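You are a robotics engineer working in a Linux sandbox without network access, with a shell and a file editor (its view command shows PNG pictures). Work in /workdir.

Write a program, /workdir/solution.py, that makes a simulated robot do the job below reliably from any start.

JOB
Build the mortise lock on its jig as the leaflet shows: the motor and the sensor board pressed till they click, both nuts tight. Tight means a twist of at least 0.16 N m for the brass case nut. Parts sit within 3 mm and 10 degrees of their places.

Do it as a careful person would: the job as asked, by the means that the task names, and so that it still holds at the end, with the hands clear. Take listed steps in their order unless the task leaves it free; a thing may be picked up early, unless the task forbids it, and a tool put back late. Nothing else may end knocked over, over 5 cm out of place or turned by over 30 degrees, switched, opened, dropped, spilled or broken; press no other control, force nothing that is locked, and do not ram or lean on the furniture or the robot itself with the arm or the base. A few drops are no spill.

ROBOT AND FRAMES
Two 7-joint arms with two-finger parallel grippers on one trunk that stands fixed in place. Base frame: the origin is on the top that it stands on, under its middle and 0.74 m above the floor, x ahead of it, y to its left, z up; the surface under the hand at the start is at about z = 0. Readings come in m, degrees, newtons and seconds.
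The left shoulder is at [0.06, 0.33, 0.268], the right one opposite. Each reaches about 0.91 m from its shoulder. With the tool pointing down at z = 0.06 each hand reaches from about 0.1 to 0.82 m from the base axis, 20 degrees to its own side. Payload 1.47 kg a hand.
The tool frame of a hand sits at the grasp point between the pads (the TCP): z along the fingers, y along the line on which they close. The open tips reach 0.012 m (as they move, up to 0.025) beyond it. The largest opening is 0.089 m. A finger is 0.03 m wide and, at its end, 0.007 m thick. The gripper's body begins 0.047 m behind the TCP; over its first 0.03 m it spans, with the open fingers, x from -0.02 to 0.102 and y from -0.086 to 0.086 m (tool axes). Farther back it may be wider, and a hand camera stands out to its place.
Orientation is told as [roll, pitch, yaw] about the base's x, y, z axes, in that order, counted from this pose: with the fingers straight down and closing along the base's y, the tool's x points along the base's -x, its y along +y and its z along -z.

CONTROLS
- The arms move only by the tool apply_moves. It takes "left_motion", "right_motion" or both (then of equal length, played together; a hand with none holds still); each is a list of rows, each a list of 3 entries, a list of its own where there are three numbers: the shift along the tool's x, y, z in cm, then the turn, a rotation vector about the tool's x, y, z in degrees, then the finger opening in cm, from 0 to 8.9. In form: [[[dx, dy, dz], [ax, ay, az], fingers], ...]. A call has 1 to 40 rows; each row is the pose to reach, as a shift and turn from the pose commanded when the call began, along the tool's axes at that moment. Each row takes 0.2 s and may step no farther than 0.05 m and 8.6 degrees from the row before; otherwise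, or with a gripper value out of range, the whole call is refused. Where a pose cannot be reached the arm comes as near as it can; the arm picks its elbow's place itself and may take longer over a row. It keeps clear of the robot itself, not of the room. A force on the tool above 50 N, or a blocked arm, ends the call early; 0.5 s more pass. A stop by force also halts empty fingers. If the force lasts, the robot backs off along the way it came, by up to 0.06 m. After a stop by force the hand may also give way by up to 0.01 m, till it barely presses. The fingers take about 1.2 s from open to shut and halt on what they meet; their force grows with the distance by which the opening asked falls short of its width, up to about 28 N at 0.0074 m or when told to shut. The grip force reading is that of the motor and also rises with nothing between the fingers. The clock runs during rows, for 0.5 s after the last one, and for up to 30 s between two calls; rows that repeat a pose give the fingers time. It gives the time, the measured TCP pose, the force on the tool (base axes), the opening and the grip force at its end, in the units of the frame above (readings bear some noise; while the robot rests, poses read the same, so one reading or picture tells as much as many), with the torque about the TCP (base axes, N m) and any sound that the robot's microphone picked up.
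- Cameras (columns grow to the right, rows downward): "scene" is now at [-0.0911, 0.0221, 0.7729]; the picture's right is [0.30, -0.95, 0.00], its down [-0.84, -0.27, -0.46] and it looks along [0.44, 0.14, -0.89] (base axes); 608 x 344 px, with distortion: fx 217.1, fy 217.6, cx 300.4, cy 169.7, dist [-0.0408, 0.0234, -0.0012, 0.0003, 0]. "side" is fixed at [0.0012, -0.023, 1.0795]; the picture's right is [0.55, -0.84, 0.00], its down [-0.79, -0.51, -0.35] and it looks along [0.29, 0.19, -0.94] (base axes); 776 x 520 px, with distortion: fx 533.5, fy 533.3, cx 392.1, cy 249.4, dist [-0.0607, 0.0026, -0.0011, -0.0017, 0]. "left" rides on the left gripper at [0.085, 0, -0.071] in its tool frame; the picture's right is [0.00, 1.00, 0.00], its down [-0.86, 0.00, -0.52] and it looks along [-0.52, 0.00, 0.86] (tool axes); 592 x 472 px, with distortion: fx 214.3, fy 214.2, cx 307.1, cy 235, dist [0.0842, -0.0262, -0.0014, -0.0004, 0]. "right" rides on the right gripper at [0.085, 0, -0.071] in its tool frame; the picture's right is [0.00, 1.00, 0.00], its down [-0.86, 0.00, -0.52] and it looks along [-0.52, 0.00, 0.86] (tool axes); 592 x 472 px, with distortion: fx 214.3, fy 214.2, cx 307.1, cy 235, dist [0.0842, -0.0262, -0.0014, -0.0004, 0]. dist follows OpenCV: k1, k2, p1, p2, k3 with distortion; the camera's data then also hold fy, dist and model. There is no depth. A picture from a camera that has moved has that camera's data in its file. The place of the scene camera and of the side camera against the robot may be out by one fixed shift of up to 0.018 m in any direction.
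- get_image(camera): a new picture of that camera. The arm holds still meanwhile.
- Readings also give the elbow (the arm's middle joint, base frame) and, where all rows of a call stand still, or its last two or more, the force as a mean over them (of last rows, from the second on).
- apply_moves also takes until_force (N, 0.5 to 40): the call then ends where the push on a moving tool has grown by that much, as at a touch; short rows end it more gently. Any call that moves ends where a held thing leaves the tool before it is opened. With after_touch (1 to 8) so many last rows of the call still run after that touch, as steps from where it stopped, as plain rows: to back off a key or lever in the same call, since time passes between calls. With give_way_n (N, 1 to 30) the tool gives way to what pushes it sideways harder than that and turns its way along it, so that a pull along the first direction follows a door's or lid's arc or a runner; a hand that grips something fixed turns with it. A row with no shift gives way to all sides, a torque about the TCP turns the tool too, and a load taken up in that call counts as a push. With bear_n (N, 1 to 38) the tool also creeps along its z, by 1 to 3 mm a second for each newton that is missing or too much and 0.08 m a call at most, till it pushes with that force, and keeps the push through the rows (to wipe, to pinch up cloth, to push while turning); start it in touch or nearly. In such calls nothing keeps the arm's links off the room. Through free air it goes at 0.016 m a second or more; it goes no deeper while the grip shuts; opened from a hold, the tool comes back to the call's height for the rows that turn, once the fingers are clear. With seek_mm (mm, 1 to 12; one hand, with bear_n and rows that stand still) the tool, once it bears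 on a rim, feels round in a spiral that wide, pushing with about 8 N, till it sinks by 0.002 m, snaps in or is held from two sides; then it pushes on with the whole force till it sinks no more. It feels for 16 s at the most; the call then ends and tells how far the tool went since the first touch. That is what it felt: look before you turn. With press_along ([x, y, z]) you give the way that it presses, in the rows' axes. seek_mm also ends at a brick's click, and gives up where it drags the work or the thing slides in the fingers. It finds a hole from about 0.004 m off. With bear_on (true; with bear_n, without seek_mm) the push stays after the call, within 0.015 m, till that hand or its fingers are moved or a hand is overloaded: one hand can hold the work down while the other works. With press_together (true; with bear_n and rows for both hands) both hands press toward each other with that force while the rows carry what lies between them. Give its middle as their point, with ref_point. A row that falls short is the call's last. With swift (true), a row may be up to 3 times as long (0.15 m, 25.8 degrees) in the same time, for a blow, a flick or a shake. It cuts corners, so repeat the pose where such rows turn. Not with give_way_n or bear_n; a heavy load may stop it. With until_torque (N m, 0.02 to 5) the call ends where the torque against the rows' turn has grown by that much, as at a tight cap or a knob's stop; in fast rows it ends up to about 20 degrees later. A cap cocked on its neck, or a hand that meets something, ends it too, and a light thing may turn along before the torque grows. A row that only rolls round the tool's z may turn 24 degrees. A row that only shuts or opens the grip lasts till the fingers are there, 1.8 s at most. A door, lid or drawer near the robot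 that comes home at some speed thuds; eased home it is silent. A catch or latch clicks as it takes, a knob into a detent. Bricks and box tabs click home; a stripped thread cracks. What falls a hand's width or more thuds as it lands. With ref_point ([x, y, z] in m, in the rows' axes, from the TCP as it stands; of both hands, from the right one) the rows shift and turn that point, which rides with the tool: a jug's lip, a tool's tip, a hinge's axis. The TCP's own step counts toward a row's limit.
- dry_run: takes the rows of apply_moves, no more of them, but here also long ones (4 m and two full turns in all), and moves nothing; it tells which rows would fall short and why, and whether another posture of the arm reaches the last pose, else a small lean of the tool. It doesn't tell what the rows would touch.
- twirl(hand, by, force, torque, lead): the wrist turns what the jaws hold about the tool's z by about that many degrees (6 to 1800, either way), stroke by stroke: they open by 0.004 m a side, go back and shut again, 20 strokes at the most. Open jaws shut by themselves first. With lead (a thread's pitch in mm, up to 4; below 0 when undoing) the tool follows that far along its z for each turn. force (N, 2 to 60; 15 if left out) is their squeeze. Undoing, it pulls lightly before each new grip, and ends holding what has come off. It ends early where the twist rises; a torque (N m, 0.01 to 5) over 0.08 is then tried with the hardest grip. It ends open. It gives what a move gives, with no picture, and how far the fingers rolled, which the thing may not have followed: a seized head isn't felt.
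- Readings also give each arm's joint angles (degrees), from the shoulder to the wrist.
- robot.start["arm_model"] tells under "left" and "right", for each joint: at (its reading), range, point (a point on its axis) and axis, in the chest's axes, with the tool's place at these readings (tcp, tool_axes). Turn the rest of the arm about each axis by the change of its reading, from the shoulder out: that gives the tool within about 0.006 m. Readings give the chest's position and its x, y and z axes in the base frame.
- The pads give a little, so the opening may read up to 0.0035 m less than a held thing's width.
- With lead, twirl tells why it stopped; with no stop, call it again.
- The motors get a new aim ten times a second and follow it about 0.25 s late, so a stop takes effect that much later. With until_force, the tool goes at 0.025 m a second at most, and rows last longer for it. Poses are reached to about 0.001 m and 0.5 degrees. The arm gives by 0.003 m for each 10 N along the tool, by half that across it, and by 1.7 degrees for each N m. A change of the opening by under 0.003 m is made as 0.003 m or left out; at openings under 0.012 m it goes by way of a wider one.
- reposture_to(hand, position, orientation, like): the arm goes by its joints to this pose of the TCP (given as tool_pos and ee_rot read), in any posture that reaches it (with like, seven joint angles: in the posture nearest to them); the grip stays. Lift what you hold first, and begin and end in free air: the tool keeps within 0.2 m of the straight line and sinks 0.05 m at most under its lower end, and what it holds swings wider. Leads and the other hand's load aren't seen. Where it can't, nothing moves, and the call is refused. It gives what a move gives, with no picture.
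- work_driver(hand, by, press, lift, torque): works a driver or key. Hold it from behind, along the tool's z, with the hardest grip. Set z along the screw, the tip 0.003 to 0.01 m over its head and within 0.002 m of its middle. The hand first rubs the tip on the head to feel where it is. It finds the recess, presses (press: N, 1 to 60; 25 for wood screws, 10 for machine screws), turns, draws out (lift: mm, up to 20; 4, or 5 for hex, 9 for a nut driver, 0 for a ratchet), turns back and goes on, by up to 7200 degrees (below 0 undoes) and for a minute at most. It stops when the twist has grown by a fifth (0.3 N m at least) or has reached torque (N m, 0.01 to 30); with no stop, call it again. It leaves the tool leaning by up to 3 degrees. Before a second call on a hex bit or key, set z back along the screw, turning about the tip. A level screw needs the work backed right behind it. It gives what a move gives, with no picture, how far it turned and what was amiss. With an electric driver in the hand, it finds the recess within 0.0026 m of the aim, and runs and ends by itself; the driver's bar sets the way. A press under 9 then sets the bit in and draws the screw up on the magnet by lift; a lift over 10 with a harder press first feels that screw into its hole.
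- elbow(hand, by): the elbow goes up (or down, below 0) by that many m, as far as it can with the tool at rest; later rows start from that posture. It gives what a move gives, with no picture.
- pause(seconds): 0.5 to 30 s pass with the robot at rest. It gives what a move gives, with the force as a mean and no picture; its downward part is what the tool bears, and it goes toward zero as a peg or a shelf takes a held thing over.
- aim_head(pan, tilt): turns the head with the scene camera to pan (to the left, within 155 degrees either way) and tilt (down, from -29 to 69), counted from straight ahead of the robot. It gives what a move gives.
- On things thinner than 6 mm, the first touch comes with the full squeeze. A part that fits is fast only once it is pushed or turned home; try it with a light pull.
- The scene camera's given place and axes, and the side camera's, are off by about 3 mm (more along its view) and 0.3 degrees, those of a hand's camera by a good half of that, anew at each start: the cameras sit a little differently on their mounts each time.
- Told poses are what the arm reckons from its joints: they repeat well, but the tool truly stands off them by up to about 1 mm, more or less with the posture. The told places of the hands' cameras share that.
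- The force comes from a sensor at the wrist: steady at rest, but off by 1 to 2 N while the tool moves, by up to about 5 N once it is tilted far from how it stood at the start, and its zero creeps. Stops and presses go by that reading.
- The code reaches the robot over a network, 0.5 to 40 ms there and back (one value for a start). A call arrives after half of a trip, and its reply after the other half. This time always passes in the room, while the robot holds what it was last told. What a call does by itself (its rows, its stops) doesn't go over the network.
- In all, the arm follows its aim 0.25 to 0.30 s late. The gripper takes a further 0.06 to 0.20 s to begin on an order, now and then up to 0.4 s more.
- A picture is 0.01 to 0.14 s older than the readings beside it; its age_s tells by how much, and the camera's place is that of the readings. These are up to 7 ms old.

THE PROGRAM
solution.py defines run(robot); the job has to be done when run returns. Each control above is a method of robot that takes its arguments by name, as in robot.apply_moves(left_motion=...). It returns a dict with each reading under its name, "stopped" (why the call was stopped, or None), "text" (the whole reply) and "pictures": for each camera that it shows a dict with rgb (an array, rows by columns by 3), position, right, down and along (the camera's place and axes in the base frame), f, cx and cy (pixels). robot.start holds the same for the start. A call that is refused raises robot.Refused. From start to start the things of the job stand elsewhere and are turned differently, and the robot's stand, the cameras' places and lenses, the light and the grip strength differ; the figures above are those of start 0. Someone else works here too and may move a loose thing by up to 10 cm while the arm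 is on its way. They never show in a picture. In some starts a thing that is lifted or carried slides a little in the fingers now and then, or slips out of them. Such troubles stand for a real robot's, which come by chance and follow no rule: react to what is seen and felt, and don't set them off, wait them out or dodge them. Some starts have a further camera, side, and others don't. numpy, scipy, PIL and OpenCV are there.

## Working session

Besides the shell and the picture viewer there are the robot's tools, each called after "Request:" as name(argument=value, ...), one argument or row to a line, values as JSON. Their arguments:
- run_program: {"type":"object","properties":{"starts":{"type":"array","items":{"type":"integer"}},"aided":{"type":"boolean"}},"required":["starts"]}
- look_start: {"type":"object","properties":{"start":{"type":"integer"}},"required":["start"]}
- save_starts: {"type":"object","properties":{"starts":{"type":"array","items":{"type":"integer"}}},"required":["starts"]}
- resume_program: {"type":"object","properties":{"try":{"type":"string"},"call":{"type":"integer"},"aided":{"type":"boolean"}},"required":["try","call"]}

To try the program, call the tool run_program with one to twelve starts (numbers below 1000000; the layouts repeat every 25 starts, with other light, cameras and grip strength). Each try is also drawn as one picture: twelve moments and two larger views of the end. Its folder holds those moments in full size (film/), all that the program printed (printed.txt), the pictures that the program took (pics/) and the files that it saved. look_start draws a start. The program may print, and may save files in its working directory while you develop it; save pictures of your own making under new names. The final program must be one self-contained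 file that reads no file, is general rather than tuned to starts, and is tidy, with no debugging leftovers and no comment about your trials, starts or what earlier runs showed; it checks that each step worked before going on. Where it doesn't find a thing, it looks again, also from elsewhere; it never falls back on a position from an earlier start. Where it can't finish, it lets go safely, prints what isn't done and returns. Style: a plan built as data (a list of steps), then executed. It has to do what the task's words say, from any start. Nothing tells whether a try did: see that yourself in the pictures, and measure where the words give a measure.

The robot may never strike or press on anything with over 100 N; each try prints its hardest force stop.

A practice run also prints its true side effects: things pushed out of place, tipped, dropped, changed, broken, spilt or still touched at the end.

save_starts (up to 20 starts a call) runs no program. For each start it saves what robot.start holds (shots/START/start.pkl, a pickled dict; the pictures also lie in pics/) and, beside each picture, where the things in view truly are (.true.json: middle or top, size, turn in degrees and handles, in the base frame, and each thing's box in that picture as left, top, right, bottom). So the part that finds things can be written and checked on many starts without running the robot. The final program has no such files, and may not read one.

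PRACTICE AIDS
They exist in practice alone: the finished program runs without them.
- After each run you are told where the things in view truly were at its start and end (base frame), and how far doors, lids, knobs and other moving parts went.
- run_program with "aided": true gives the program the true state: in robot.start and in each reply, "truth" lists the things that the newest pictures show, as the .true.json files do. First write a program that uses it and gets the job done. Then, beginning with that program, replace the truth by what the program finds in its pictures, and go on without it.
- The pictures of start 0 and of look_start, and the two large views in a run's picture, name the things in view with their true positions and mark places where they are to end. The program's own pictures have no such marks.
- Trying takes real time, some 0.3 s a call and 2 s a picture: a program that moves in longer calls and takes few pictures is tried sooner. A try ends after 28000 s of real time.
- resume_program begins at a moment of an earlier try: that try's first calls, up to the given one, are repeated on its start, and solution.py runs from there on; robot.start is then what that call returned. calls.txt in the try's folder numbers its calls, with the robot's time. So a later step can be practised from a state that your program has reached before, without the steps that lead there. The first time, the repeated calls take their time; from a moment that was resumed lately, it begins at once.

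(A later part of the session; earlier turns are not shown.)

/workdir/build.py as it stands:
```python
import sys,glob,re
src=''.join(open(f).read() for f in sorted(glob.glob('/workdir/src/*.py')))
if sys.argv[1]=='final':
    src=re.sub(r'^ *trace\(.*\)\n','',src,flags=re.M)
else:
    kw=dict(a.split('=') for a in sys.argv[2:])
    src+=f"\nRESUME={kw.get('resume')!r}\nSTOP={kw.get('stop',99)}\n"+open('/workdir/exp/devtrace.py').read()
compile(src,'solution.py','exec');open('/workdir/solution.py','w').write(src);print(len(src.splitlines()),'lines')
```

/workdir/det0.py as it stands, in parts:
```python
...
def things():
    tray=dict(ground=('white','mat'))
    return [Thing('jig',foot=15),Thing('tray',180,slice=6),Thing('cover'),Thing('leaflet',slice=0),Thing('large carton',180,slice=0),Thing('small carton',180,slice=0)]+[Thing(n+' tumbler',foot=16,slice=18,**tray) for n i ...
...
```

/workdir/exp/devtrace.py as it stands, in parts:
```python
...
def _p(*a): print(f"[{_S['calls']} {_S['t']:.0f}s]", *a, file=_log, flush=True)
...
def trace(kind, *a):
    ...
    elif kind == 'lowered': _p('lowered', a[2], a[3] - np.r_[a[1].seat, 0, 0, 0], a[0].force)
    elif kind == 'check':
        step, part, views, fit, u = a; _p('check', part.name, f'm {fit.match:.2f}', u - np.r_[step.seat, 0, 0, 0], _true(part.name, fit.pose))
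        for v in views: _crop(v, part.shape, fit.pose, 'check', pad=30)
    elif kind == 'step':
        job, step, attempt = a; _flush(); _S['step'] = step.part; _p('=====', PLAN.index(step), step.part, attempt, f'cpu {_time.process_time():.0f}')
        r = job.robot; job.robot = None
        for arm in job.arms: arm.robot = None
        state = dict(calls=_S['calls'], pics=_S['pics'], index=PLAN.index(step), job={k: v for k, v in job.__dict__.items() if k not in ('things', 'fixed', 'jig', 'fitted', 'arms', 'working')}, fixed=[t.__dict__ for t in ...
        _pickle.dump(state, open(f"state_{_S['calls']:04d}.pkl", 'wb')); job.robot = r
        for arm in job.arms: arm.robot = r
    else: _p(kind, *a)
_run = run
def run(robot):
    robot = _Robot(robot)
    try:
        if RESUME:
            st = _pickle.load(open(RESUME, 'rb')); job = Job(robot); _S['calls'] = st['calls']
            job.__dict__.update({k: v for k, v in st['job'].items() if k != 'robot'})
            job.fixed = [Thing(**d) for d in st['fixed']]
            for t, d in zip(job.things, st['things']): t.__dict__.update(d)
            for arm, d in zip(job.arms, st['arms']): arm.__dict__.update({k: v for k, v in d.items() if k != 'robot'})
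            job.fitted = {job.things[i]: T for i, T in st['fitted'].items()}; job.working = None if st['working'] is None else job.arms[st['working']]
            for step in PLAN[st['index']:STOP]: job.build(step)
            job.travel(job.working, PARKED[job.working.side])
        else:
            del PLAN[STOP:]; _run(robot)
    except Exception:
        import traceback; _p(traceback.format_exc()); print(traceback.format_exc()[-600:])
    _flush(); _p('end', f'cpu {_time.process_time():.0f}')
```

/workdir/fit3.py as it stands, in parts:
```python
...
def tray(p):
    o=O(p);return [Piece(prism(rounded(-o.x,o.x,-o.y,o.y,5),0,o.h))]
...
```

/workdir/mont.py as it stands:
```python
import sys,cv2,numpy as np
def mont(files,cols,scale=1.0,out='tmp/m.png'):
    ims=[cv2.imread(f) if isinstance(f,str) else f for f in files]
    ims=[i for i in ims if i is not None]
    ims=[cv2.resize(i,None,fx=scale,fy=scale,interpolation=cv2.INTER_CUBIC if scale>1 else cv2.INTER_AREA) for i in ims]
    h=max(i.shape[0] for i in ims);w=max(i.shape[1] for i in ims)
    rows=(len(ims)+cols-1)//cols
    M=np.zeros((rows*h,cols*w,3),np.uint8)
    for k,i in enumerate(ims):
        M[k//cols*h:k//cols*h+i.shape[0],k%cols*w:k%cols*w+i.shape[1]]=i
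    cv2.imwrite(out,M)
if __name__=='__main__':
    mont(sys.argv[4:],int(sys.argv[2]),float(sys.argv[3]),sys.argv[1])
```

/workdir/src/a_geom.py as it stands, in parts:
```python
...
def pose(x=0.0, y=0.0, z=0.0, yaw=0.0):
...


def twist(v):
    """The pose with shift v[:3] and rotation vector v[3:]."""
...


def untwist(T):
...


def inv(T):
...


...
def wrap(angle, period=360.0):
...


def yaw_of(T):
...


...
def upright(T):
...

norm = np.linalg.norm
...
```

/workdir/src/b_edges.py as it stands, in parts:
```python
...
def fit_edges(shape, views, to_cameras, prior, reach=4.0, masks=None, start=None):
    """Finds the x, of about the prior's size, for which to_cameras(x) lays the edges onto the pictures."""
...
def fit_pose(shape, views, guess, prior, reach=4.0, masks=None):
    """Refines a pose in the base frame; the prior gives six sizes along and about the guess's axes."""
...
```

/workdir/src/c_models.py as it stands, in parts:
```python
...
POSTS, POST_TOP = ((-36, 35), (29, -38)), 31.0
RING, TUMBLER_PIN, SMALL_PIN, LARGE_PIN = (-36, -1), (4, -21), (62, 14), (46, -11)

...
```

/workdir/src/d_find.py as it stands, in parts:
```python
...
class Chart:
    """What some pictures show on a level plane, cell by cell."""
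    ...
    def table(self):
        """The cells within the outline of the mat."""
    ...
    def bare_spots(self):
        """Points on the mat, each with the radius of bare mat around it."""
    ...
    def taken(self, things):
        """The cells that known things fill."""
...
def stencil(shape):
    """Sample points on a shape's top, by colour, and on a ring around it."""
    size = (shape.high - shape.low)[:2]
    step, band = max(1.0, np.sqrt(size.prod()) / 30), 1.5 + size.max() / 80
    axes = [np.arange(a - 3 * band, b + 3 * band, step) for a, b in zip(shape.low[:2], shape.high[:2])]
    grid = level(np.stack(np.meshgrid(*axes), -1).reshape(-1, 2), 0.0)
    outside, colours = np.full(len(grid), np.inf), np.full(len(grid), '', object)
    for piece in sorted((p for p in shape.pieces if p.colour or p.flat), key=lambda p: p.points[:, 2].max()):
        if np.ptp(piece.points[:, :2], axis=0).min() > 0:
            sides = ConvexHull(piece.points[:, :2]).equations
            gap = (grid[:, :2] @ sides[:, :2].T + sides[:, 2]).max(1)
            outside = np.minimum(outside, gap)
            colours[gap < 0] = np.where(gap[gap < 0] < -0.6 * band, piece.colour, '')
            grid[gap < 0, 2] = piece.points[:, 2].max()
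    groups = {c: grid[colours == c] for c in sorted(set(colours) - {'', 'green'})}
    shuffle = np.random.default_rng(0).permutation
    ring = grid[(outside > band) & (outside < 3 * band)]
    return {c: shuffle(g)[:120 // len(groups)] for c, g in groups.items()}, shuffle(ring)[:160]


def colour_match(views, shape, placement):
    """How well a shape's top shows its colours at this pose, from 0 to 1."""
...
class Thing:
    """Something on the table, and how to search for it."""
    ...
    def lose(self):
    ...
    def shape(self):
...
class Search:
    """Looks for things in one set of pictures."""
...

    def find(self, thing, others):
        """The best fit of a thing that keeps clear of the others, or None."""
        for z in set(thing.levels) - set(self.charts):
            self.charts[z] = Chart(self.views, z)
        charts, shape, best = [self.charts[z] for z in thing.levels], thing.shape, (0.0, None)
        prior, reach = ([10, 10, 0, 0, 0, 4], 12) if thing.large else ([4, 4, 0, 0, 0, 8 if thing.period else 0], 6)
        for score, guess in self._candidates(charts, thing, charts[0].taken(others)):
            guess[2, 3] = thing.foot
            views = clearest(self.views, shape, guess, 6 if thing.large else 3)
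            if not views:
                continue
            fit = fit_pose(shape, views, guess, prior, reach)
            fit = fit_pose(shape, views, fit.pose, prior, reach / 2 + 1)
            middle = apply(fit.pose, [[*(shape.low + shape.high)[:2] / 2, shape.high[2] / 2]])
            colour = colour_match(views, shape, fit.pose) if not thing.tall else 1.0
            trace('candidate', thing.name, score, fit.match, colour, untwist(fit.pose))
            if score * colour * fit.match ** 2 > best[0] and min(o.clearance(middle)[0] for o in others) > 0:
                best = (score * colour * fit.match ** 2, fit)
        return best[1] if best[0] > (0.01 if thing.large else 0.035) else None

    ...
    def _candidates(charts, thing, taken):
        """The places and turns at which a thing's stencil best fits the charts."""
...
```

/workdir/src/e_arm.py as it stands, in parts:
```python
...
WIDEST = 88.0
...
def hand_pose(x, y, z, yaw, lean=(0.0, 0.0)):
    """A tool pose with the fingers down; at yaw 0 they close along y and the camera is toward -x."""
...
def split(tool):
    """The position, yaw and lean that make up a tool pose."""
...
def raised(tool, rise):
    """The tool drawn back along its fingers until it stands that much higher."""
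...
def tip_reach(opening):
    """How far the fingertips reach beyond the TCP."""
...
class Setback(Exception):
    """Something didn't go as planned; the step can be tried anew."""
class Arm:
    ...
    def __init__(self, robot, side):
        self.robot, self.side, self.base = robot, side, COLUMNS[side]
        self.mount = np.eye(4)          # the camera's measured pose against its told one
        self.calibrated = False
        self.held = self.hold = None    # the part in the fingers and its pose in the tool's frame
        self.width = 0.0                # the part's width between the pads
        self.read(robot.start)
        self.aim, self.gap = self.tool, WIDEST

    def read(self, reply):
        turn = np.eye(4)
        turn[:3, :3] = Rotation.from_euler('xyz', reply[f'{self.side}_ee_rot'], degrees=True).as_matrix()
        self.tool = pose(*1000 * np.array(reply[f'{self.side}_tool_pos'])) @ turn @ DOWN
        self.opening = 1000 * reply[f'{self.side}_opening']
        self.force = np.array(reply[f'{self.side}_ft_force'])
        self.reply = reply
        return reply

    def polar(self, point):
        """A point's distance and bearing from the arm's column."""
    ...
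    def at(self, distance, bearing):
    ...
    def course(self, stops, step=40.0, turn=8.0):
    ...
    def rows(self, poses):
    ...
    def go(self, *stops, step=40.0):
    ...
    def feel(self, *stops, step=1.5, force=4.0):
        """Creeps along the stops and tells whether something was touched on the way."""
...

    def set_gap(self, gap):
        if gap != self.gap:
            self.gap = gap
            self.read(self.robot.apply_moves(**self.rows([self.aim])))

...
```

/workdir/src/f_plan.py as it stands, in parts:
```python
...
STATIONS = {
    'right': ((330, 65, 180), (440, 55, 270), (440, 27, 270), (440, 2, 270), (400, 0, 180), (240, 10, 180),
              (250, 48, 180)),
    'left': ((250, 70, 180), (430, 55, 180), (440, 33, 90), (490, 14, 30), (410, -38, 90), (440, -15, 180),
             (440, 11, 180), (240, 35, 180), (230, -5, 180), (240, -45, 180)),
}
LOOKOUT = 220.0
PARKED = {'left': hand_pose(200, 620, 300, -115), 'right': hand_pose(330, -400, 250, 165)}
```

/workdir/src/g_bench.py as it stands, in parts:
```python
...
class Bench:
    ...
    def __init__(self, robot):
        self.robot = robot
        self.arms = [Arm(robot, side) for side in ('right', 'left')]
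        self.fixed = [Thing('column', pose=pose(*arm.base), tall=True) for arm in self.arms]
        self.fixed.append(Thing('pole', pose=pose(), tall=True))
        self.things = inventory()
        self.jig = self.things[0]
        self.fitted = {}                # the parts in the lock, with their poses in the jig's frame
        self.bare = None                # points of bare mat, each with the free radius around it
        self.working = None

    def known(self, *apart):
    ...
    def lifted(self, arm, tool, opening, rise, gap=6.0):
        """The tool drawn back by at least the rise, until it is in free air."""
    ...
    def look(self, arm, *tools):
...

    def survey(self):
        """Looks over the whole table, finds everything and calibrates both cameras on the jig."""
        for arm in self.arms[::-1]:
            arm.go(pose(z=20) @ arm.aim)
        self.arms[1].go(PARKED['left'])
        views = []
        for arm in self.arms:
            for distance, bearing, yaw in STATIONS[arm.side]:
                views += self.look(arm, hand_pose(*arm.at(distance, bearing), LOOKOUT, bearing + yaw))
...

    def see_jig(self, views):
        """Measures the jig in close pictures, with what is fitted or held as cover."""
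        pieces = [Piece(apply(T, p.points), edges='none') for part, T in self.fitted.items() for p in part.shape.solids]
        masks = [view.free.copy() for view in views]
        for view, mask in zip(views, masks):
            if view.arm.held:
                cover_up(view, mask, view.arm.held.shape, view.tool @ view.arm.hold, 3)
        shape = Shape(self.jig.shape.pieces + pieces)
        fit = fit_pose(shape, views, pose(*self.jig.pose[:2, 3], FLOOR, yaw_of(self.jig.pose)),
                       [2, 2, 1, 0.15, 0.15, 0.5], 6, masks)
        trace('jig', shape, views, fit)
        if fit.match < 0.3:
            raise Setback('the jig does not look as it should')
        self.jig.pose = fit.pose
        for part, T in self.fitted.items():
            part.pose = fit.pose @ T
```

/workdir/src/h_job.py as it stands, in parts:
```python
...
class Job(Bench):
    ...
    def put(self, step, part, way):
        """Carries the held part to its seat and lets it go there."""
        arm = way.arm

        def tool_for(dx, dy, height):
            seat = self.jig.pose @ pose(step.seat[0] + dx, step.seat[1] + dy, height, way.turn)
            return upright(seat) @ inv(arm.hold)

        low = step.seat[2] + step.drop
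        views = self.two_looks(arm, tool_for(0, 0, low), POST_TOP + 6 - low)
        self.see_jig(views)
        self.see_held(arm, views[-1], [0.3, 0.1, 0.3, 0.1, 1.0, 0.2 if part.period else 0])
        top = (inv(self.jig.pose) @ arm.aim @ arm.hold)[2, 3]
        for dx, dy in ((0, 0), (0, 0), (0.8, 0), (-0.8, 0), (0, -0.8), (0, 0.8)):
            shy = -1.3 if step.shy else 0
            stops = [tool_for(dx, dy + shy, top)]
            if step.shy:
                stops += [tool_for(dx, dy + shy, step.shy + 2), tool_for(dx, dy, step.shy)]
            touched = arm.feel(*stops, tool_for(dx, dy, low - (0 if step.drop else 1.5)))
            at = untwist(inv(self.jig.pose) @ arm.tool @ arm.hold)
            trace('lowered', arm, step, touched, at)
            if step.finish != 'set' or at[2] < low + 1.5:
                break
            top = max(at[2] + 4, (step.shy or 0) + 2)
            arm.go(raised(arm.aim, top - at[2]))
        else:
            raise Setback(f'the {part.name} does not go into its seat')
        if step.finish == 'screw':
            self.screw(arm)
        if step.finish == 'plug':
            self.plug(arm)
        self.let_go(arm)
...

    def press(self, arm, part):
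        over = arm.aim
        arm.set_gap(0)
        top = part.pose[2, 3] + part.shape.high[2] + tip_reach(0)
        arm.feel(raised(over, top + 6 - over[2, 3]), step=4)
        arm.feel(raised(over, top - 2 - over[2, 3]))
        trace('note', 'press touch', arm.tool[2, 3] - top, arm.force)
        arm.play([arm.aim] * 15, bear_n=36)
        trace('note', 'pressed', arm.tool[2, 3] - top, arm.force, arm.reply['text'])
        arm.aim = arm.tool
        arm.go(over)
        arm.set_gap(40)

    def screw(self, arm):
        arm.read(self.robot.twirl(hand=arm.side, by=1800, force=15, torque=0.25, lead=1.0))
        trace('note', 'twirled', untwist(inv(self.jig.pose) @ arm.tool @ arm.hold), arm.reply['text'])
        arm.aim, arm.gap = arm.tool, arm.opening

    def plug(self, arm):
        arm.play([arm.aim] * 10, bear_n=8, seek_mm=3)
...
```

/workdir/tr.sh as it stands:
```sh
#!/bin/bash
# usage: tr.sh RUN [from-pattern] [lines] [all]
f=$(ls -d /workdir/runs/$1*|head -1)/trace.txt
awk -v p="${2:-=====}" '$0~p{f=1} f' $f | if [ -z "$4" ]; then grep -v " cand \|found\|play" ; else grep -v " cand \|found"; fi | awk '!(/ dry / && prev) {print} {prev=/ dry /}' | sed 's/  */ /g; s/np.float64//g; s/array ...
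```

View /workdir/tmp/m.png

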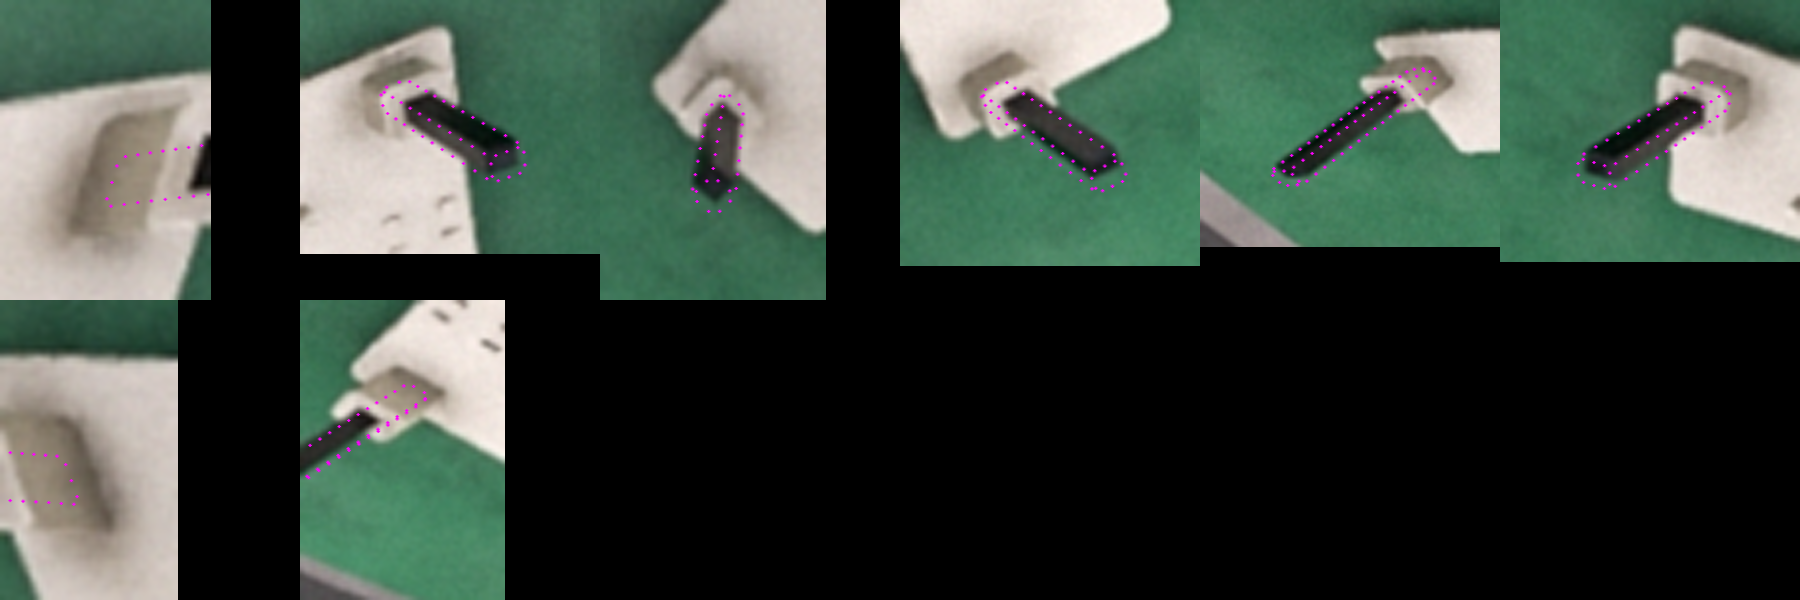

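```bash
cd /workdir && python - <<'EOF'
def sub(f,a,b,n=1):
    s=open(f).read();assert s.count(a)>=1,(f,a);open(f,'w').write(s.replace(a,b,n))
sub('src/d_find.py',"            grid[gap < 0, 2] = piece.points[:, 2].max()\n","            grid[gap < 0, 2] = piece.points[:, 2].max() - max(np.ptp(piece.points[:, 2]) - 20, 0) / 2\n")
sub('src/d_find.py','''    def find(self, thing, others):
        """The best fit of a thing that keeps clear of the others, or None."""''','''    def find(self, thing, others, hints=()):
        """The best fit of a thing that keeps clear of the others, or None; hints are poses worth trying."""''')
sub('src/d_find.py','''        for score, guess in self._candidates(charts, thing, charts[0].taken(others)):
''','''        candidates = self._candidates(charts, thing, charts[0].taken(others))
        top = max((score for score, _ in candidates), default=0.0)
        for score, guess in [(max(top, 0.5), upright(hint)) for hint in hints] + candidates:
''')
sub('src/c_models.py',"RING, TUMBLER_PIN","SOCKET = (120.5, -17.3)         # where the bar stands on the tray\nRING, TUMBLER_PIN")
s=open('src/g_bench.py').read()
a=s.index('    def survey(self)');b=s.index('    def see_jig')
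s=s[:a]+'''    def sweep(self, arm):
        """Pictures from all of an arm's stations."""
        return self.look(arm, *[hand_pose(*arm.at(distance, bearing), LOOKOUT, bearing + yaw)
                                for distance, bearing, yaw in STATIONS[arm.side]])

    def spot(self, thing, search):
        """Takes a thing's pose from a search; tells whether it was found."""
        hints = [] if thing.pose is None else [thing.pose]
        if thing.name == 'bar' and self.tray.pose is not None:
            hints += [self.tray.pose @ pose(yaw=turn) @ pose(*SOCKET) for turn in (0, 180)]
        fit = search.find(thing, self.known(thing), hints)
        trace('found', thing, fit)
        if fit:
            thing.pose = fit.pose
        return bool(fit)

    def survey(self):
        """Looks over the whole table, calibrates both cameras on the jig and finds everything."""
        for arm in self.arms[::-1]:
            arm.go(pose(z=20) @ arm.aim)
        self.arms[1].go(PARKED['left'])
        views = [view for arm in self.arms for view in self.sweep(arm)]
        search = Search(views)
        for thing in self.things:
            if thing.large:
                self.spot(thing, search)
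        if self.jig.pose is None:
            raise Setback('the jig is not to be seen')
        for arm in self.arms[::-1]:
            self.calibrate(arm)
        for view in views:
            view.pose = view.told @ view.arm.mount
        search = Search(views)
        for thing in self.things:
            if thing is not self.jig and self.spot(thing, search) and thing.name == 'bar':
                self.fixed.append(Thing('socket', pose=pose(z=-thing.foot) @ thing.pose))
        self.bare = Chart(views, 0).bare_spots()

    def calibrate(self, arm):
        """Finds how the camera sits on the hand from pictures of the jig at three yaws."""
        middle = self.jig.pose[:2, 3]
        bearing = arm.polar(middle)[1]
        tools = [hand_pose(*middle, 102, bearing + yaw) for yaw in (90, 180, 270)]
        views = self.look(arm, *[self.lifted(arm, T, arm.span, 0) for T in tools])
        cameras, fit = [inv(v.told) @ self.jig.pose for v in views], None
        for reach in (10, 6, 3):
            fit = fit_edges(self.jig.shape, views, lambda x: [twist(x[6:]) @ C @ twist(x[:6]) for C in cameras],
                            [3, 3, 0.01, 0.05, 0.05, 1, 2, 2, 2, 0.25, 0.25, 0.25], reach, start=fit and fit.x)
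        arm.mount, arm.calibrated = inv(twist(fit.x[6:])), True
        self.jig.pose = self.jig.pose @ twist(fit.x[:6])
        trace('calibrated', arm, fit, self.jig.pose)

    def see(self, part, views):
        """Measures a loose part in close pictures; tells whether it is about where it was thought to be."""
        before = part.pose
        if self.spot(part, Search(views)):
            turn = yaw_of(inv(before) @ part.pose)
            turn -= wrap(turn, part.period) if part.period else 0
            guesses = [part.pose @ pose(yaw=flip - turn) for flip in (0, 180)[:1 + ('tumbler' in part.name)]]
            prior = [2, 2, 0.7, 0.2, 0.2, 4 if part.period else 0]
            fit = max((fit_pose(part.shape, views, guess, prior, 5) for guess in guesses), key=lambda f: f.match)
            colour = colour_match(views, part.shape, fit.pose)
            trace('see', part, views, fit, colour)
            if fit.match > 0.3 and colour > 0.35:
                part.pose = fit.pose
                return norm(untwist(inv(before) @ fit.pose)[[0, 1, 5]] * [1, 1, 0.3]) < 4
        part.pose = before
        part.lose()
        return False

    def hunt(self, part):
        """Searches for a lost part, first from over its last place and then all over the table."""
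        arm, views = self.working, []
        if part.last is not None:
            distance, bearing = arm.polar(part.last)
            tools = [hand_pose(*arm.at(np.clip(distance, 240, 480), bearing), LOOKOUT, bearing + yaw) for yaw in (130, 230)]
            views = self.look(arm, *[self.lifted(arm, T, arm.span, 0) for T in tools])
            if self.spot(part, Search(views)):
                return
        views += [view for arm in sorted(self.arms, key=lambda a: a is not self.working) for view in self.sweep(arm)]
        if not self.spot(part, Search(views)):
            raise Setback(f'the {part.name} is not to be seen')

'''+s[b:]
s=s.replace("        self.jig = self.things[0]\n","        self.jig, self.tray = self.things[:2]\n")
open('src/g_bench.py','w').write(s)
sub('exp/devtrace.py',"('things', 'fixed', 'jig', 'fitted'","('things', 'fixed', 'jig', 'tray', 'fitted'")
EOF
python build.py dev
```

```text
1547 lines
```

Request:
run_program(
  starts=[1],
  aided=true,
)

```text
start 1: the program ran to its end; ended at 497 s after 484 calls; force stops 0; side effects: none; picture: runs/013_start1/film.png
truly, at the start (base frame, m): brass latch bolt middle [0.419, 0.195, 0.009], turned -1.0 degrees; red bolt spring middle [0.281, 0.47, 0.006], turned -143.0 degrees; bronze follower middle [0.186, 0.162, 0.01], turned -75.0 degrees; steel dead bolt middle [0.516, 0.524, 0.009], turned -18.0 degrees; brass tumbler plate middle [0.373, 0.371, 0.018], turned -101.0 degrees; blue tumbler plate middle [0.382, 0.422, 0.018], turned -101.0 degrees; copper tumbler plate middle [0.392, 0.473, 0.018], turned -101.0 degrees; large white gear middle [0.266, -0.197, 0.008], turned 164.0 degrees; small black gear middle [0.397, -0.172, 0.008], turned 51.0 degrees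; yellow spacer sleeve middle [0.187, 0.495, 0.01], turned 151.0 degrees; yellow spacer sleeve middle [0.408, 0.256, 0.01], turned -7.0 degrees; mortise case cover middle [0.505, -0.193, 0.014], turned 89.0 degrees; square handle bar middle [0.433, 0.592, 0.04], turned -101.0 degrees; brass case nut middle [0.199, 0.068, 0.009], turned -56.0 degrees; brass case nut middle [0.389, -0.081, 0.009], turned -87.0 degrees; worm drive motor middle [0.458, 0.065, 0.008], turned -12.0 degrees
truly, at the end (base frame, m): brass latch bolt middle [0.322, 0.24, 0.024], turned -90.0 degrees; red bolt spring middle [0.276, 0.24, 0.021], turned 91.0 degrees; bronze follower middle [0.304, 0.219, 0.025], turned -90.0 degrees; steel dead bolt middle [0.308, 0.166, 0.024], turned -91.0 degrees; brass tumbler plate middle [0.299, 0.168, 0.021], turned -90.0 degrees; blue tumbler plate middle [0.299, 0.168, 0.025], turned -90.0 degrees; copper tumbler plate middle [0.299, 0.168, 0.029], turned -90.0 degrees; large white gear middle [0.266, -0.197, 0.008], turned 164.0 degrees; small black gear middle [0.397, -0.172, 0.008], turned 51.0 degrees; yellow spacer sleeve middle [0.187, 0.495, 0.01], turned 151.0 degrees; yellow spacer sleeve middle [0.408, 0.256, 0.01], turned -7.0 degrees; mortise case cover middle [0.505, -0.193, 0.014], turned 89.0 degrees; square handle bar middle [0.433, 0.592, 0.04], turned -101.0 degrees; brass case nut middle [0.199, 0.068, 0.009], turned -56.0 degrees; brass case nut middle [0.389, -0.081, 0.009], turned -87.0 degrees; worm drive motor middle [0.458, 0.065, 0.008], turned -12.0 degrees
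, in recover
    arm.set_gap(max(arm.gap, arm.opening + 5))
    ~~~~~~~~~~~^^^^^^^^^^^^^^^^^^^^^^^^^^^^^^^
  File "solution.py", line 865, in set_gap
    self.read(self.robot.apply_moves(**self.rows([self.aim])))
              ~~~~~~~~~~~~~~~~~~~~~~^^^^^^^^^^^^^^^^^^^^^^^^^
  File "solution.py", line 1464, in call
    d = f(**kw); _S['calls'] += 1
           ~~~~~~~~~~~~^^
Refused: 9.379999999999999 is not a number from 0 to 8.9
```

```bash
cd /workdir && W=170 ./tr.sh 013 "===== 2 dead bolt 1" 75 | grep -v " jig m"
```

```text
[187 209s] ===== 2 dead bolt 1 cpu 24
[188 209s] way left cost 3.43 open 43.8 [415.36 722.04 30.43 -84.09 0. ] [ 335.59 165.56 45.17 -179.71 0.14]
[197 215s] see dead bolt m 0.72 c 0.99 [417.25 694.23 -0.68 0.42 5.56] d [-0.01 -0.22 -0.68 -0.42 0.02 0.06] err [ 0.25 -0.7 -0.93 0.56 0. ]
[200 220s] gripped 34.0 of 33.8 [-0.1 -0.9 0.5] 27.8
[201 220s] held m 0.65 n 428 [-0.3 -0.49 -0.12 0.01 -0.22 -0.04] err [ 0.5 -1.12 -0.61 0.54 0. ]
[210 230s] held m 0.65 n 427 [-0.28 0.38 0.01 -0.03 -0.11 -0.71] err [-1.16 -0.72 -0.95 0.85 1. ]
[211 234s] lowered True [ 0.81 -0.53 16.57 -0.03 0.17 0.18] [-0.2 -0.1 -1.4]
[213 238s] lowered True [ 0.06 -0.32 13.77 -0.02 0.27 0.18] [-0.5 -0.2 -1.5]
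[215 241s] lowered True [ 0.83 0.76 22.08 0.17 -0.23 0.17] [ 0. -0.1 0.4]
[217 244s] lowered True [-0.77 0.77 21.78 0.17 -0.23 0.17] [ 0.3 -0.1 0.1]
[219 250s] lowered False [ 0.17 -0.56 -0.19 -0.32 0.18 -0.32] [-0.1 -0.1 1.8]
[229 257s] check dead bolt m 0.69 [-0.02 -0.57 -0.56 0.53 0.47 -0.92] err [-0.6 -0.52 -1.08 0.35 0. ]
[229 257s] ===== 3 follower 0 cpu 25
[230 257s] way left cost 1.81 open 34.4 [189.37 147.57 31.91 105.83 0. ] [302.89 205.51 46.66 90.27 0.19]
[239 266s] see follower m 0.60 c 0.97 [188.95 149.27 0.49 0.02 -74.9 ] d [ 0.32 -0.1 0.49 -0.02 -0.01 0.07] err [-0.53 0.17 -0.11 0.1 0. ]
[242 271s] gripped 24.8 of 24.4 [ 0.4 -0.4 0.4] 27.9
[243 271s] held m 0.50 n 257 [ 0.18 0.65 0.02 0.01 -0.02 1.03] err [-0.59 -0.3 -0.12 0.07 0. ]
[253 278s] held m 0.67 n 255 [-0.28 0.03 -0.05 0. 0.69 0.03] err [-0.24 0.39 0.44 0.24 0. ]
[254 284s] lowered True [0.33 0.63 4.05 0.35 0.22 0.05] [ 0.3 -0.4 0.3]
[256 287s] lowered True [-0.11 0.25 0.26 -0.14 0.11 0.06] [-0.2 0.1 0.2]
[266 294s] check follower m 0.60 [-0.32 -0.09 -0.57 -1.61 0.74 -0.67] err [-0.69 0.09 -0.96 -0.57 0. ]
[266 294s] ===== 4 brass tumbler 0 cpu 26
[267 294s] way left cost 2.82 open 31.6 [358.81 370.95 39.77 169.69 0. ] [ 284.59 165.5 42.87 -179.88 0.06]
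[276 300s] see brass tumbler m 0.63 c 0.99 [ 371.75 368.66 16.29 0.05 -100.67] d [ 0.03 0.01 0.29 0.04 0.02 -0.01] err [-0.86 -0.22 0.19 0.33 0. ]
[279 305s] gripped 22.0 of 21.6 [-0.1 0. 0.5] 27.7
[280 305s] held m 0.68 n 348 [ 0.07 0.3 0. 0. 0. -0.37] err [-0.77 -0.47 0.23 0.77 0. ]
[290 312s] held m 0.66 n 348 [ 0.01 0.1 0.34 -0. 0.17 0.11] err [-0.47 0.03 0.12 0.06 0. ]
[291 318s] lowered False [-0.08 -0.03 2.26 0.33 -0.14 -0.23] [ 0.3 -0.3 0. ]
[301 325s] check brass tumbler m 0.65 [-0.37 -0.2 1.18 2.37 -0.39 -0.08] err [-0.37 0.17 1.18 0.21 0. ]
[301 325s] ===== 5 blue tumbler 0 cpu 27
[302 325s] way left cost 2.37 open 31.6 [368.2 420.64 39.77 169.79 0. ] [ 284.49 165.55 46.92 -179.7 0.17]
[311 331s] see blue tumbler m 0.71 c 0.98 [ 381.78 419.8 16.33 0.01 -100.75] d [-0.02 0.02 0.33 -0. -0. 0.03] err [ 0.18 -0.08 0.23 0.25 0. ]
[314 336s] gripped 22.0 of 21.6 [ 0.5 -0.4 0.7] 27.9
[315 336s] held m 0.71 n 327 [-0.31 0.31 -0.02 -0. 0.02 -0.37] err [-0.22 -0.29 0.23 0.47 0. ]
[325 344s] held m 0.62 n 327 [ 0.05 -0.05 0.04 0. 0.91 -0.12] err [-0.61 -0.2 0.38 0.68 0. ]
[326 348s] lowered False [-0.01 0.4 1.98 0.11 -0.23 -0.1 ] [ 0.1 -0.3 -0.1]
[336 355s] check blue tumbler m 0.63 [-0.03 -0.01 0.6 1.05 -0.92 -0.19] err [-0.17 0.11 0.47 0.11 0. ]
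[336 355s] ===== 6 copper tumbler 0 cpu 28
[337 355s] way left cost 2.47 open 35.9 [378.81 475.32 39.66 169.81 0. ] [ 284.98 167.97 50.73 -179.7 0.25]
[346 362s] see copper tumbler m 0.72 c 0.97 [ 391.35 470.67 16.36 0.1 -100.78] d [-0.01 0.03 0.36 0.1 0.01 0.01] err [-0.25 -0.22 0.26 0.22 0. ]
[349 368s] gripped 26.4 of 25.9 [ 0.4 -0.2 0.1] 28.1
[350 368s] held m 0.73 n 361 [ 0.1 0.41 0.01 -0. 0.02 -0.03] err [-0.25 -0.57 0.24 0.43 0. ]
[360 376s] held m 0.64 n 357 [-0.1 -0.04 0.03 -0. 0.61 -0.1 ] err [-0.37 -0.49 0.6 0.23 0. ]
[361 380s] lowered False [ 0.3 -0.44 2.02 0.17 0.14 -0.07] [ 0.1 -0.4 0. ]
[371 387s] check copper tumbler m 0.67 [ 0.24 -0.39 0.44 -2.43 -0.13 0. ] err [-0.45 -0.23 0.24 0.31 0. ]
[371 387s] ===== 7 sensor board 0 cpu 29
[372 387s] way left cost 3.48 open 35.2 [300.23 3.42 32.68 124.25 0. ] [ 336.75 123.75 47.46 -179.7 0.18]
[381 393s] see sensor board m 0.42 c 0.94 [ 304.71 -1.97 -1. 0.05 -143.68] d [-0.05 -0.17 -1. 0.04 -0.03 0.07] 
[384 398s] gripped 25.6 of 25.2 [-0.1 -0.4 0.6] 27.3
[385 398s] held m 0.33 n 227 [-0.07 0.47 -0.03 0.01 0.02 -0.08] 
[395 405s] held m 0.56 n 223 [ 0.11 -0.07 -0.18 0.01 1.01 -0.13] 
[396 411s] lowered True [ 0.22 -0.25 0.91 0.44 -0.12 0.11] [-0.3 -0.7 1. ]
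[402 420s] note press touch 2.701644257189834 [-0.2 -0.2 1. ]
[403 423s] extra apply_moves {'heard': 'snap'}
[403 423s] note pressed 0.9016442571898295 [-13.9 6.6 36.5] t: 423.1
left_tool_pos: [0.3362, 0.1225, 0.0542]
left_ee_rot: [0.0, -0.5, -179.7]
left_ft_force: [-13.9, 6.6, 36.5]
left_mean force: [-12.56, 6.23, 33.15]
left_moment: [0.26, 0.08, 0.14]
left_opening: 0.0
left_grip_force: 22.5
left_joint angles: [26.7, -3.0, 10.3, 153.9, 1.7, 29.5, 35.7]
left_elbow: [0.0879, 0.3049, 0.563]
```

```bash
cd /workdir && W=200 ./tr.sh 013 "note pressed" 90 all | grep -v " jig m\|^left_\|^right_\|^chest\|^head" | head -50; python - <<'EOF'
import cv2,glob
from mont import mont
fs=sorted(glob.glob('/workdir/runs/013*/fit_*.jpg'));print([f.split('/')[-1] for f in fs])
ims=[cv2.imread(f) for f in fs if any(k in f for k in ('follower','brass_t','copper','board'))]
import numpy as np
ims=[np.hstack([i[:262],i[262:524,:262] if i.shape[0]>262 else i[:262,:262]*0]) for i in ims]
mont(ims,1,1,'tmp/m.png')
EOF
```

```text
[403 423s] note pressed 0.9016442571898295 [-13.9 6.6 36.5] t: 423.1
left joints allow a turn about the tool's z of: [210.0, -140.0]
heard: snap
[404 424s] play left 2 [336.4 125.7 65.8 179.8 1.53] miss [-0.06 -1.7 14.1 0.34] F [-0.1 -0.2 0.3] w 0.0
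[404 424s] note SETBACK the left arm did not get through: None
[406 427s] play left 5 [337.1 125.4 95.6 179.8 1.43] miss [-0.08 0.45 0.2 0. ] F [-0.1 -0.2 0. ] w 4.0
[406 427s] ===== 7 sensor board 1 cpu 29
[407 427s] way left cost 7.79 open 30.2 [ 336.35 123.49 47.42 -179.69 0. ] [ 336.47 123.47 47.45 -179.69 0.22]
[411 429s] play left 3 [ 271.4 123.1 78. -179.7 0.22] miss [-0.18 0. -0.3 0.01] F [ 0.5 -0.4 0.5] w 30.0
[414 430s] play left 3 [ 337.5 123.9 77.8 -179.7 0.22] miss [ 0.92 -0.44 -0.35 0.01] F [ 0. -0.1 0.1] w 30.0
[415 430s] ===== 7 sensor board 2 cpu 30
[417 434s] play left 12 [343.8 123.5 220.2 94.2 0.3] miss [ 0.3 0.47 -0.2 -0.15] F [ 0. -0.1 0.2] w 30.0
[421 438s] play left 14 [ 344.4 123.2 219.8 -166. 0.22] miss [-0. 0.65 0.2 0.05] F [-0.1 -0.1 0.1] w 30.0
[425 443s] play left 18 [ 144.4 563.8 219.7 -109.9 0.1] miss [-1.43 -0.65 0.3 -0.1 ] F [ 0.4 -0.1 0.2] w 30.0
[429 447s] play left 7 [ 305.1 682.1 221. -125.1 0.32] miss [-0.99 -1.18 -1. 0.1 ] F [ 0.2 -0.1 0.3] w 30.0
[432 452s] play left 15 [428.9 569.9 219.9 123.1 0.22] miss [-0.28 -0.04 0.1 -0.1 ] F [ 0. -0.1 0.6] w 30.0
[436 455s] play left 11 [535.3 448.3 219.9 44. 0.14] miss [ 0.27 -0.07 0.1 0. ] F [ 0.1 -0.4 0.3] w 30.0
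[440 459s] play left 13 [383.6 77.7 220.7 52.2 0.14] miss [-0.41 -0.33 -0.7 -0.2 ] F [-0.2 -0.4 0.2] w 30.0
[444 464s] play left 16 [485.8 216.3 220. 165.1 0.22] miss [ 0.72 -0.38 0. -0.1 ] F [ 0. -0.4 0.3] w 30.0
[448 467s] play left 6 [ 492. 414. 220.1 -169.3 0.22] miss [ 0.09 -0.03 -0.1 0.3 ] F [ 0.2 -0.4 0.5] w 30.0
[451 469s] play left 8 [ 256.8 467.4 219.2 -145.1 0.41] miss [0.02 0.33 0.8 0.1 ] F [ 0.3 -0.3 0.4] w 30.0
[454 471s] play left 6 [288.8 309.6 219.4 175.2 0.22] miss [-0.29 0.38 0.6 -0.2 ] F [-0.1 -0.2 0.3] w 30.0
[457 473s] play left 7 [230.4 160.2 220. 135. 0.32] miss [ 0.56 -0.42 0. 0. ] F [ 0.1 -0.2 0.2] w 30.0
[460 477s] play left 17 [ 199.6 620. 299. -114.7 0.28] miss [-0.17 -0.36 1. -0.3 ] F [ 0.1 -0.1 0.4] w 30.0
[462 480s] play right 13 [ 198.6 -30.2 220.1 -115.2 0.1] miss [ 0.29 -1.09 -0.1 0.2 ] F [0.8 0.4 0.3] w 88.8
[465 483s] play right 12 [312.5 30.9 219.7 -34.9 0.22] miss [ 0.17 0.46 0.3 -0.1 ] F [0.3 0.5 0.3] w 88.8
[469 486s] play right 7 [ 452.2 -130.2 220.6 -63. 0.1] miss [-0.03 0.16 -0.6 -0. ] F [0.5 0.7 0.5] w 88.8
[472 488s] play right 6 [ 499.5 -314.8 219.8 -88. 0.1] miss [-0.15 -0.24 0.2 0. ] F [0.4 0.5 0.7] w 88.8
[475 491s] play right 13 [ 459.8 -329.6 219.6 -179.9 0.1] miss [-0.2 -0.4 0.4 -0.1] F [0.7 0.3 0.3] w 88.8
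[479 494s] play right 6 [ 296.3 -288.4 219.5 -170.2 0.2] miss [-0.07 0.07 0.5 0.2 ] F [0.5 0.3 0.7] w 88.8
[482 495s] play right 6 [ 227.2 -144.2 219.5 -132.1 0.22] miss [-0.05 -0.07 0.5 0.1 ] F [0.5 0. 0. ] w 88.8
[483 495s] note SETBACK the sensor board is not to be seen
[483 495s] Traceback (most recent call last):
 File "solution.py", line 1435, in build
 if self.attempt(step, part):
 ~~~~~~~~~~~~^^^^^^^^^^^^
 File "solution.py", line 1416, in attempt
 self.hunt(part)
 ~~~~~~~~~^^^^^^
 File "solution.py", line 1149, in hunt
 raise Setback(f'the {part.name} is not to be seen')
<run_path>.Setback: the sensor board is not to be seen

During handling of the above exception, another exception occurred:

Traceback (most recent call last):
 File "solution.py", line 1544, in run
 del PLAN[STOP:]; _run(robot)
 ~~~~^^^^^^^
 File "solution.py", line 1447, in run
['fit_01_spring.jpg', 'fit_02_latch_bolt.jpg', 'fit_03_dead_bolt.jpg', 'fit_04_dead_bolt.jpg', 'fit_05_follower.jpg', 'fit_06_brass_tumbler.jpg', 'fit_07_blue_tumbler.jpg', 'fit_08_copper_tumbler.jpg', 'fit_09_sensor_board.jpg']
```

View /workdir/tmp/m.png

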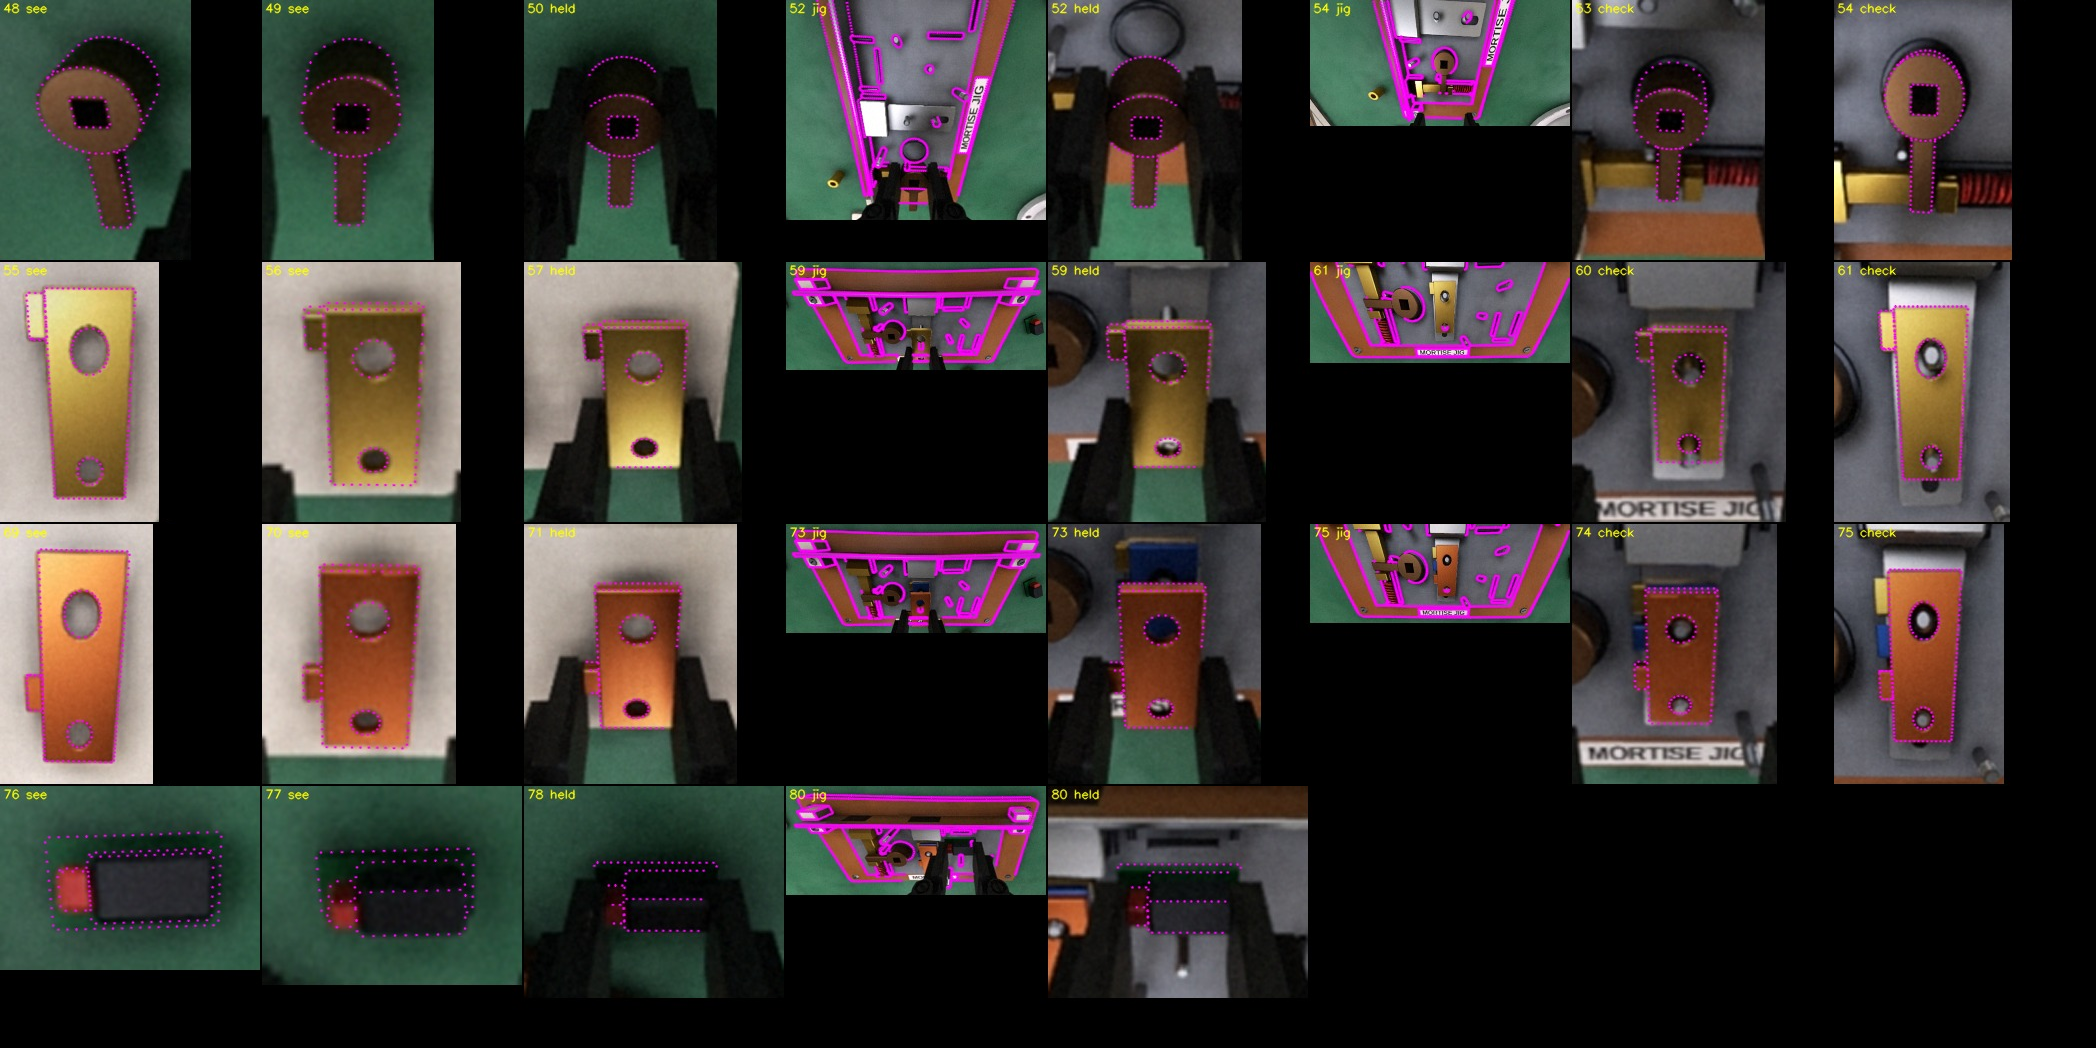

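```bash
cd /workdir && python - <<'EOF'
def sub(f,a,b,n=1):
    s=open(f).read();assert s.count(a)>=1,(f,a);open(f,'w').write(s.replace(a,b,n))
sub('src/e_arm.py',"        self.reply = reply\n","        self.reply = reply\n        self.heard += reply.get('heard') or ''\n")
sub('src/e_arm.py',"        self.read(robot.start)\n","        self.heard = ''\n        self.read(robot.start)\n")
sub('src/e_arm.py','''    def set_gap(self, gap):
        if gap != self.gap:''','''    def push(self, goal):
        """Aims at a pose beyond what the hand touches, so that the arm's spring presses on it."""
        poses = self.course([goal], 1.5)
        stopped = self.read(self.robot.apply_moves(**self.rows(poses + poses[-1:])))['stopped']
        self.aim = self.tool if stopped else goal
        trace('play', self, len(poses), 'push', stopped, untwist(inv(goal) @ self.tool))

    def set_gap(self, gap):
        gap = min(gap, WIDEST)
        if gap != self.gap:''')
s=open('src/h_job.py').read()
a=s.index('    def press(self');b=s.index('    def screw(self')
s=s[:a]+'''    def press(self, arm, part):
        """Presses on a part with the shut fingers, harder and harder, until it clicks."""
        over = arm.aim
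        arm.set_gap(0)
        top = raised(over, part.pose[2, 3] + part.shape.high[2] + tip_reach(0) - over[2, 3])
        arm.feel(raised(top, 8), step=4) or arm.feel(raised(top, -3))
        trace('note', 'press touch', arm.tool[2, 3] - top[2, 3], arm.force)
        touch = arm.aim
        while 'snap' not in arm.heard and arm.force[2] < 45 and arm.aim[2, 3] > top[2, 3] - 20:
            arm.push(raised(arm.aim, -np.clip((47 - arm.force[2]) / 3.3, 0.6, 3)))
            if arm.reply['stopped']:
                break
        trace('note', 'pressed', arm.tool[2, 3] - top[2, 3], arm.force, arm.heard)
        arm.go(raised(touch, 3), step=4)
        arm.feel(raised(top, -3))
        trace('note', 'press touch after', arm.tool[2, 3] - top[2, 3], arm.force)
        arm.go(over)

'''+s[b:]
s=s.replace("        low = step.seat[2] + step.drop\n","        low, arm.heard = step.seat[2] + step.drop, ''\n")
s=s.replace('''            touched = arm.feel(*stops, tool_for(dx, dy, low - (0 if step.drop else 1.5)))
            at = untwist(inv(self.jig.pose) @ arm.tool @ arm.hold)
            trace('lowered', arm, step, touched, at)
            if step.finish != 'set' or at[2] < low + 1.5:
                break
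''','''            for force in (5, 10):
                touched = arm.feel(*stops, tool_for(dx, dy, low - (0 if step.drop else 2)), force=force)
                at, stops = untwist(inv(self.jig.pose) @ arm.tool @ arm.hold), []
                trace('lowered', arm, step, touched, at)
                if at[2] < low + 1.5 or step.finish in ('screw', 'plug'):
                    break
            if step.finish in ('screw', 'plug') or at[2] < low + (3 if step.finish == 'press' else 1.5):
                break
''')
open('src/h_job.py','w').write(s)
sub('exp/devtrace.py',"    else: _p(kind, *a)","    else: _p(kind, *[str(x).replace('\\n', ' | ') for x in a])")
sub('exp/devtrace.py',"arm.__dict__.update({k: v for k, v in d.items() if k != 'robot'})","arm.__dict__.update({k: v for k, v in d.items() if k != 'robot'})")
EOF
python build.py dev resume=/workdir/runs/013_start1/state_0371.pkl
```

```text
1565 lines
```

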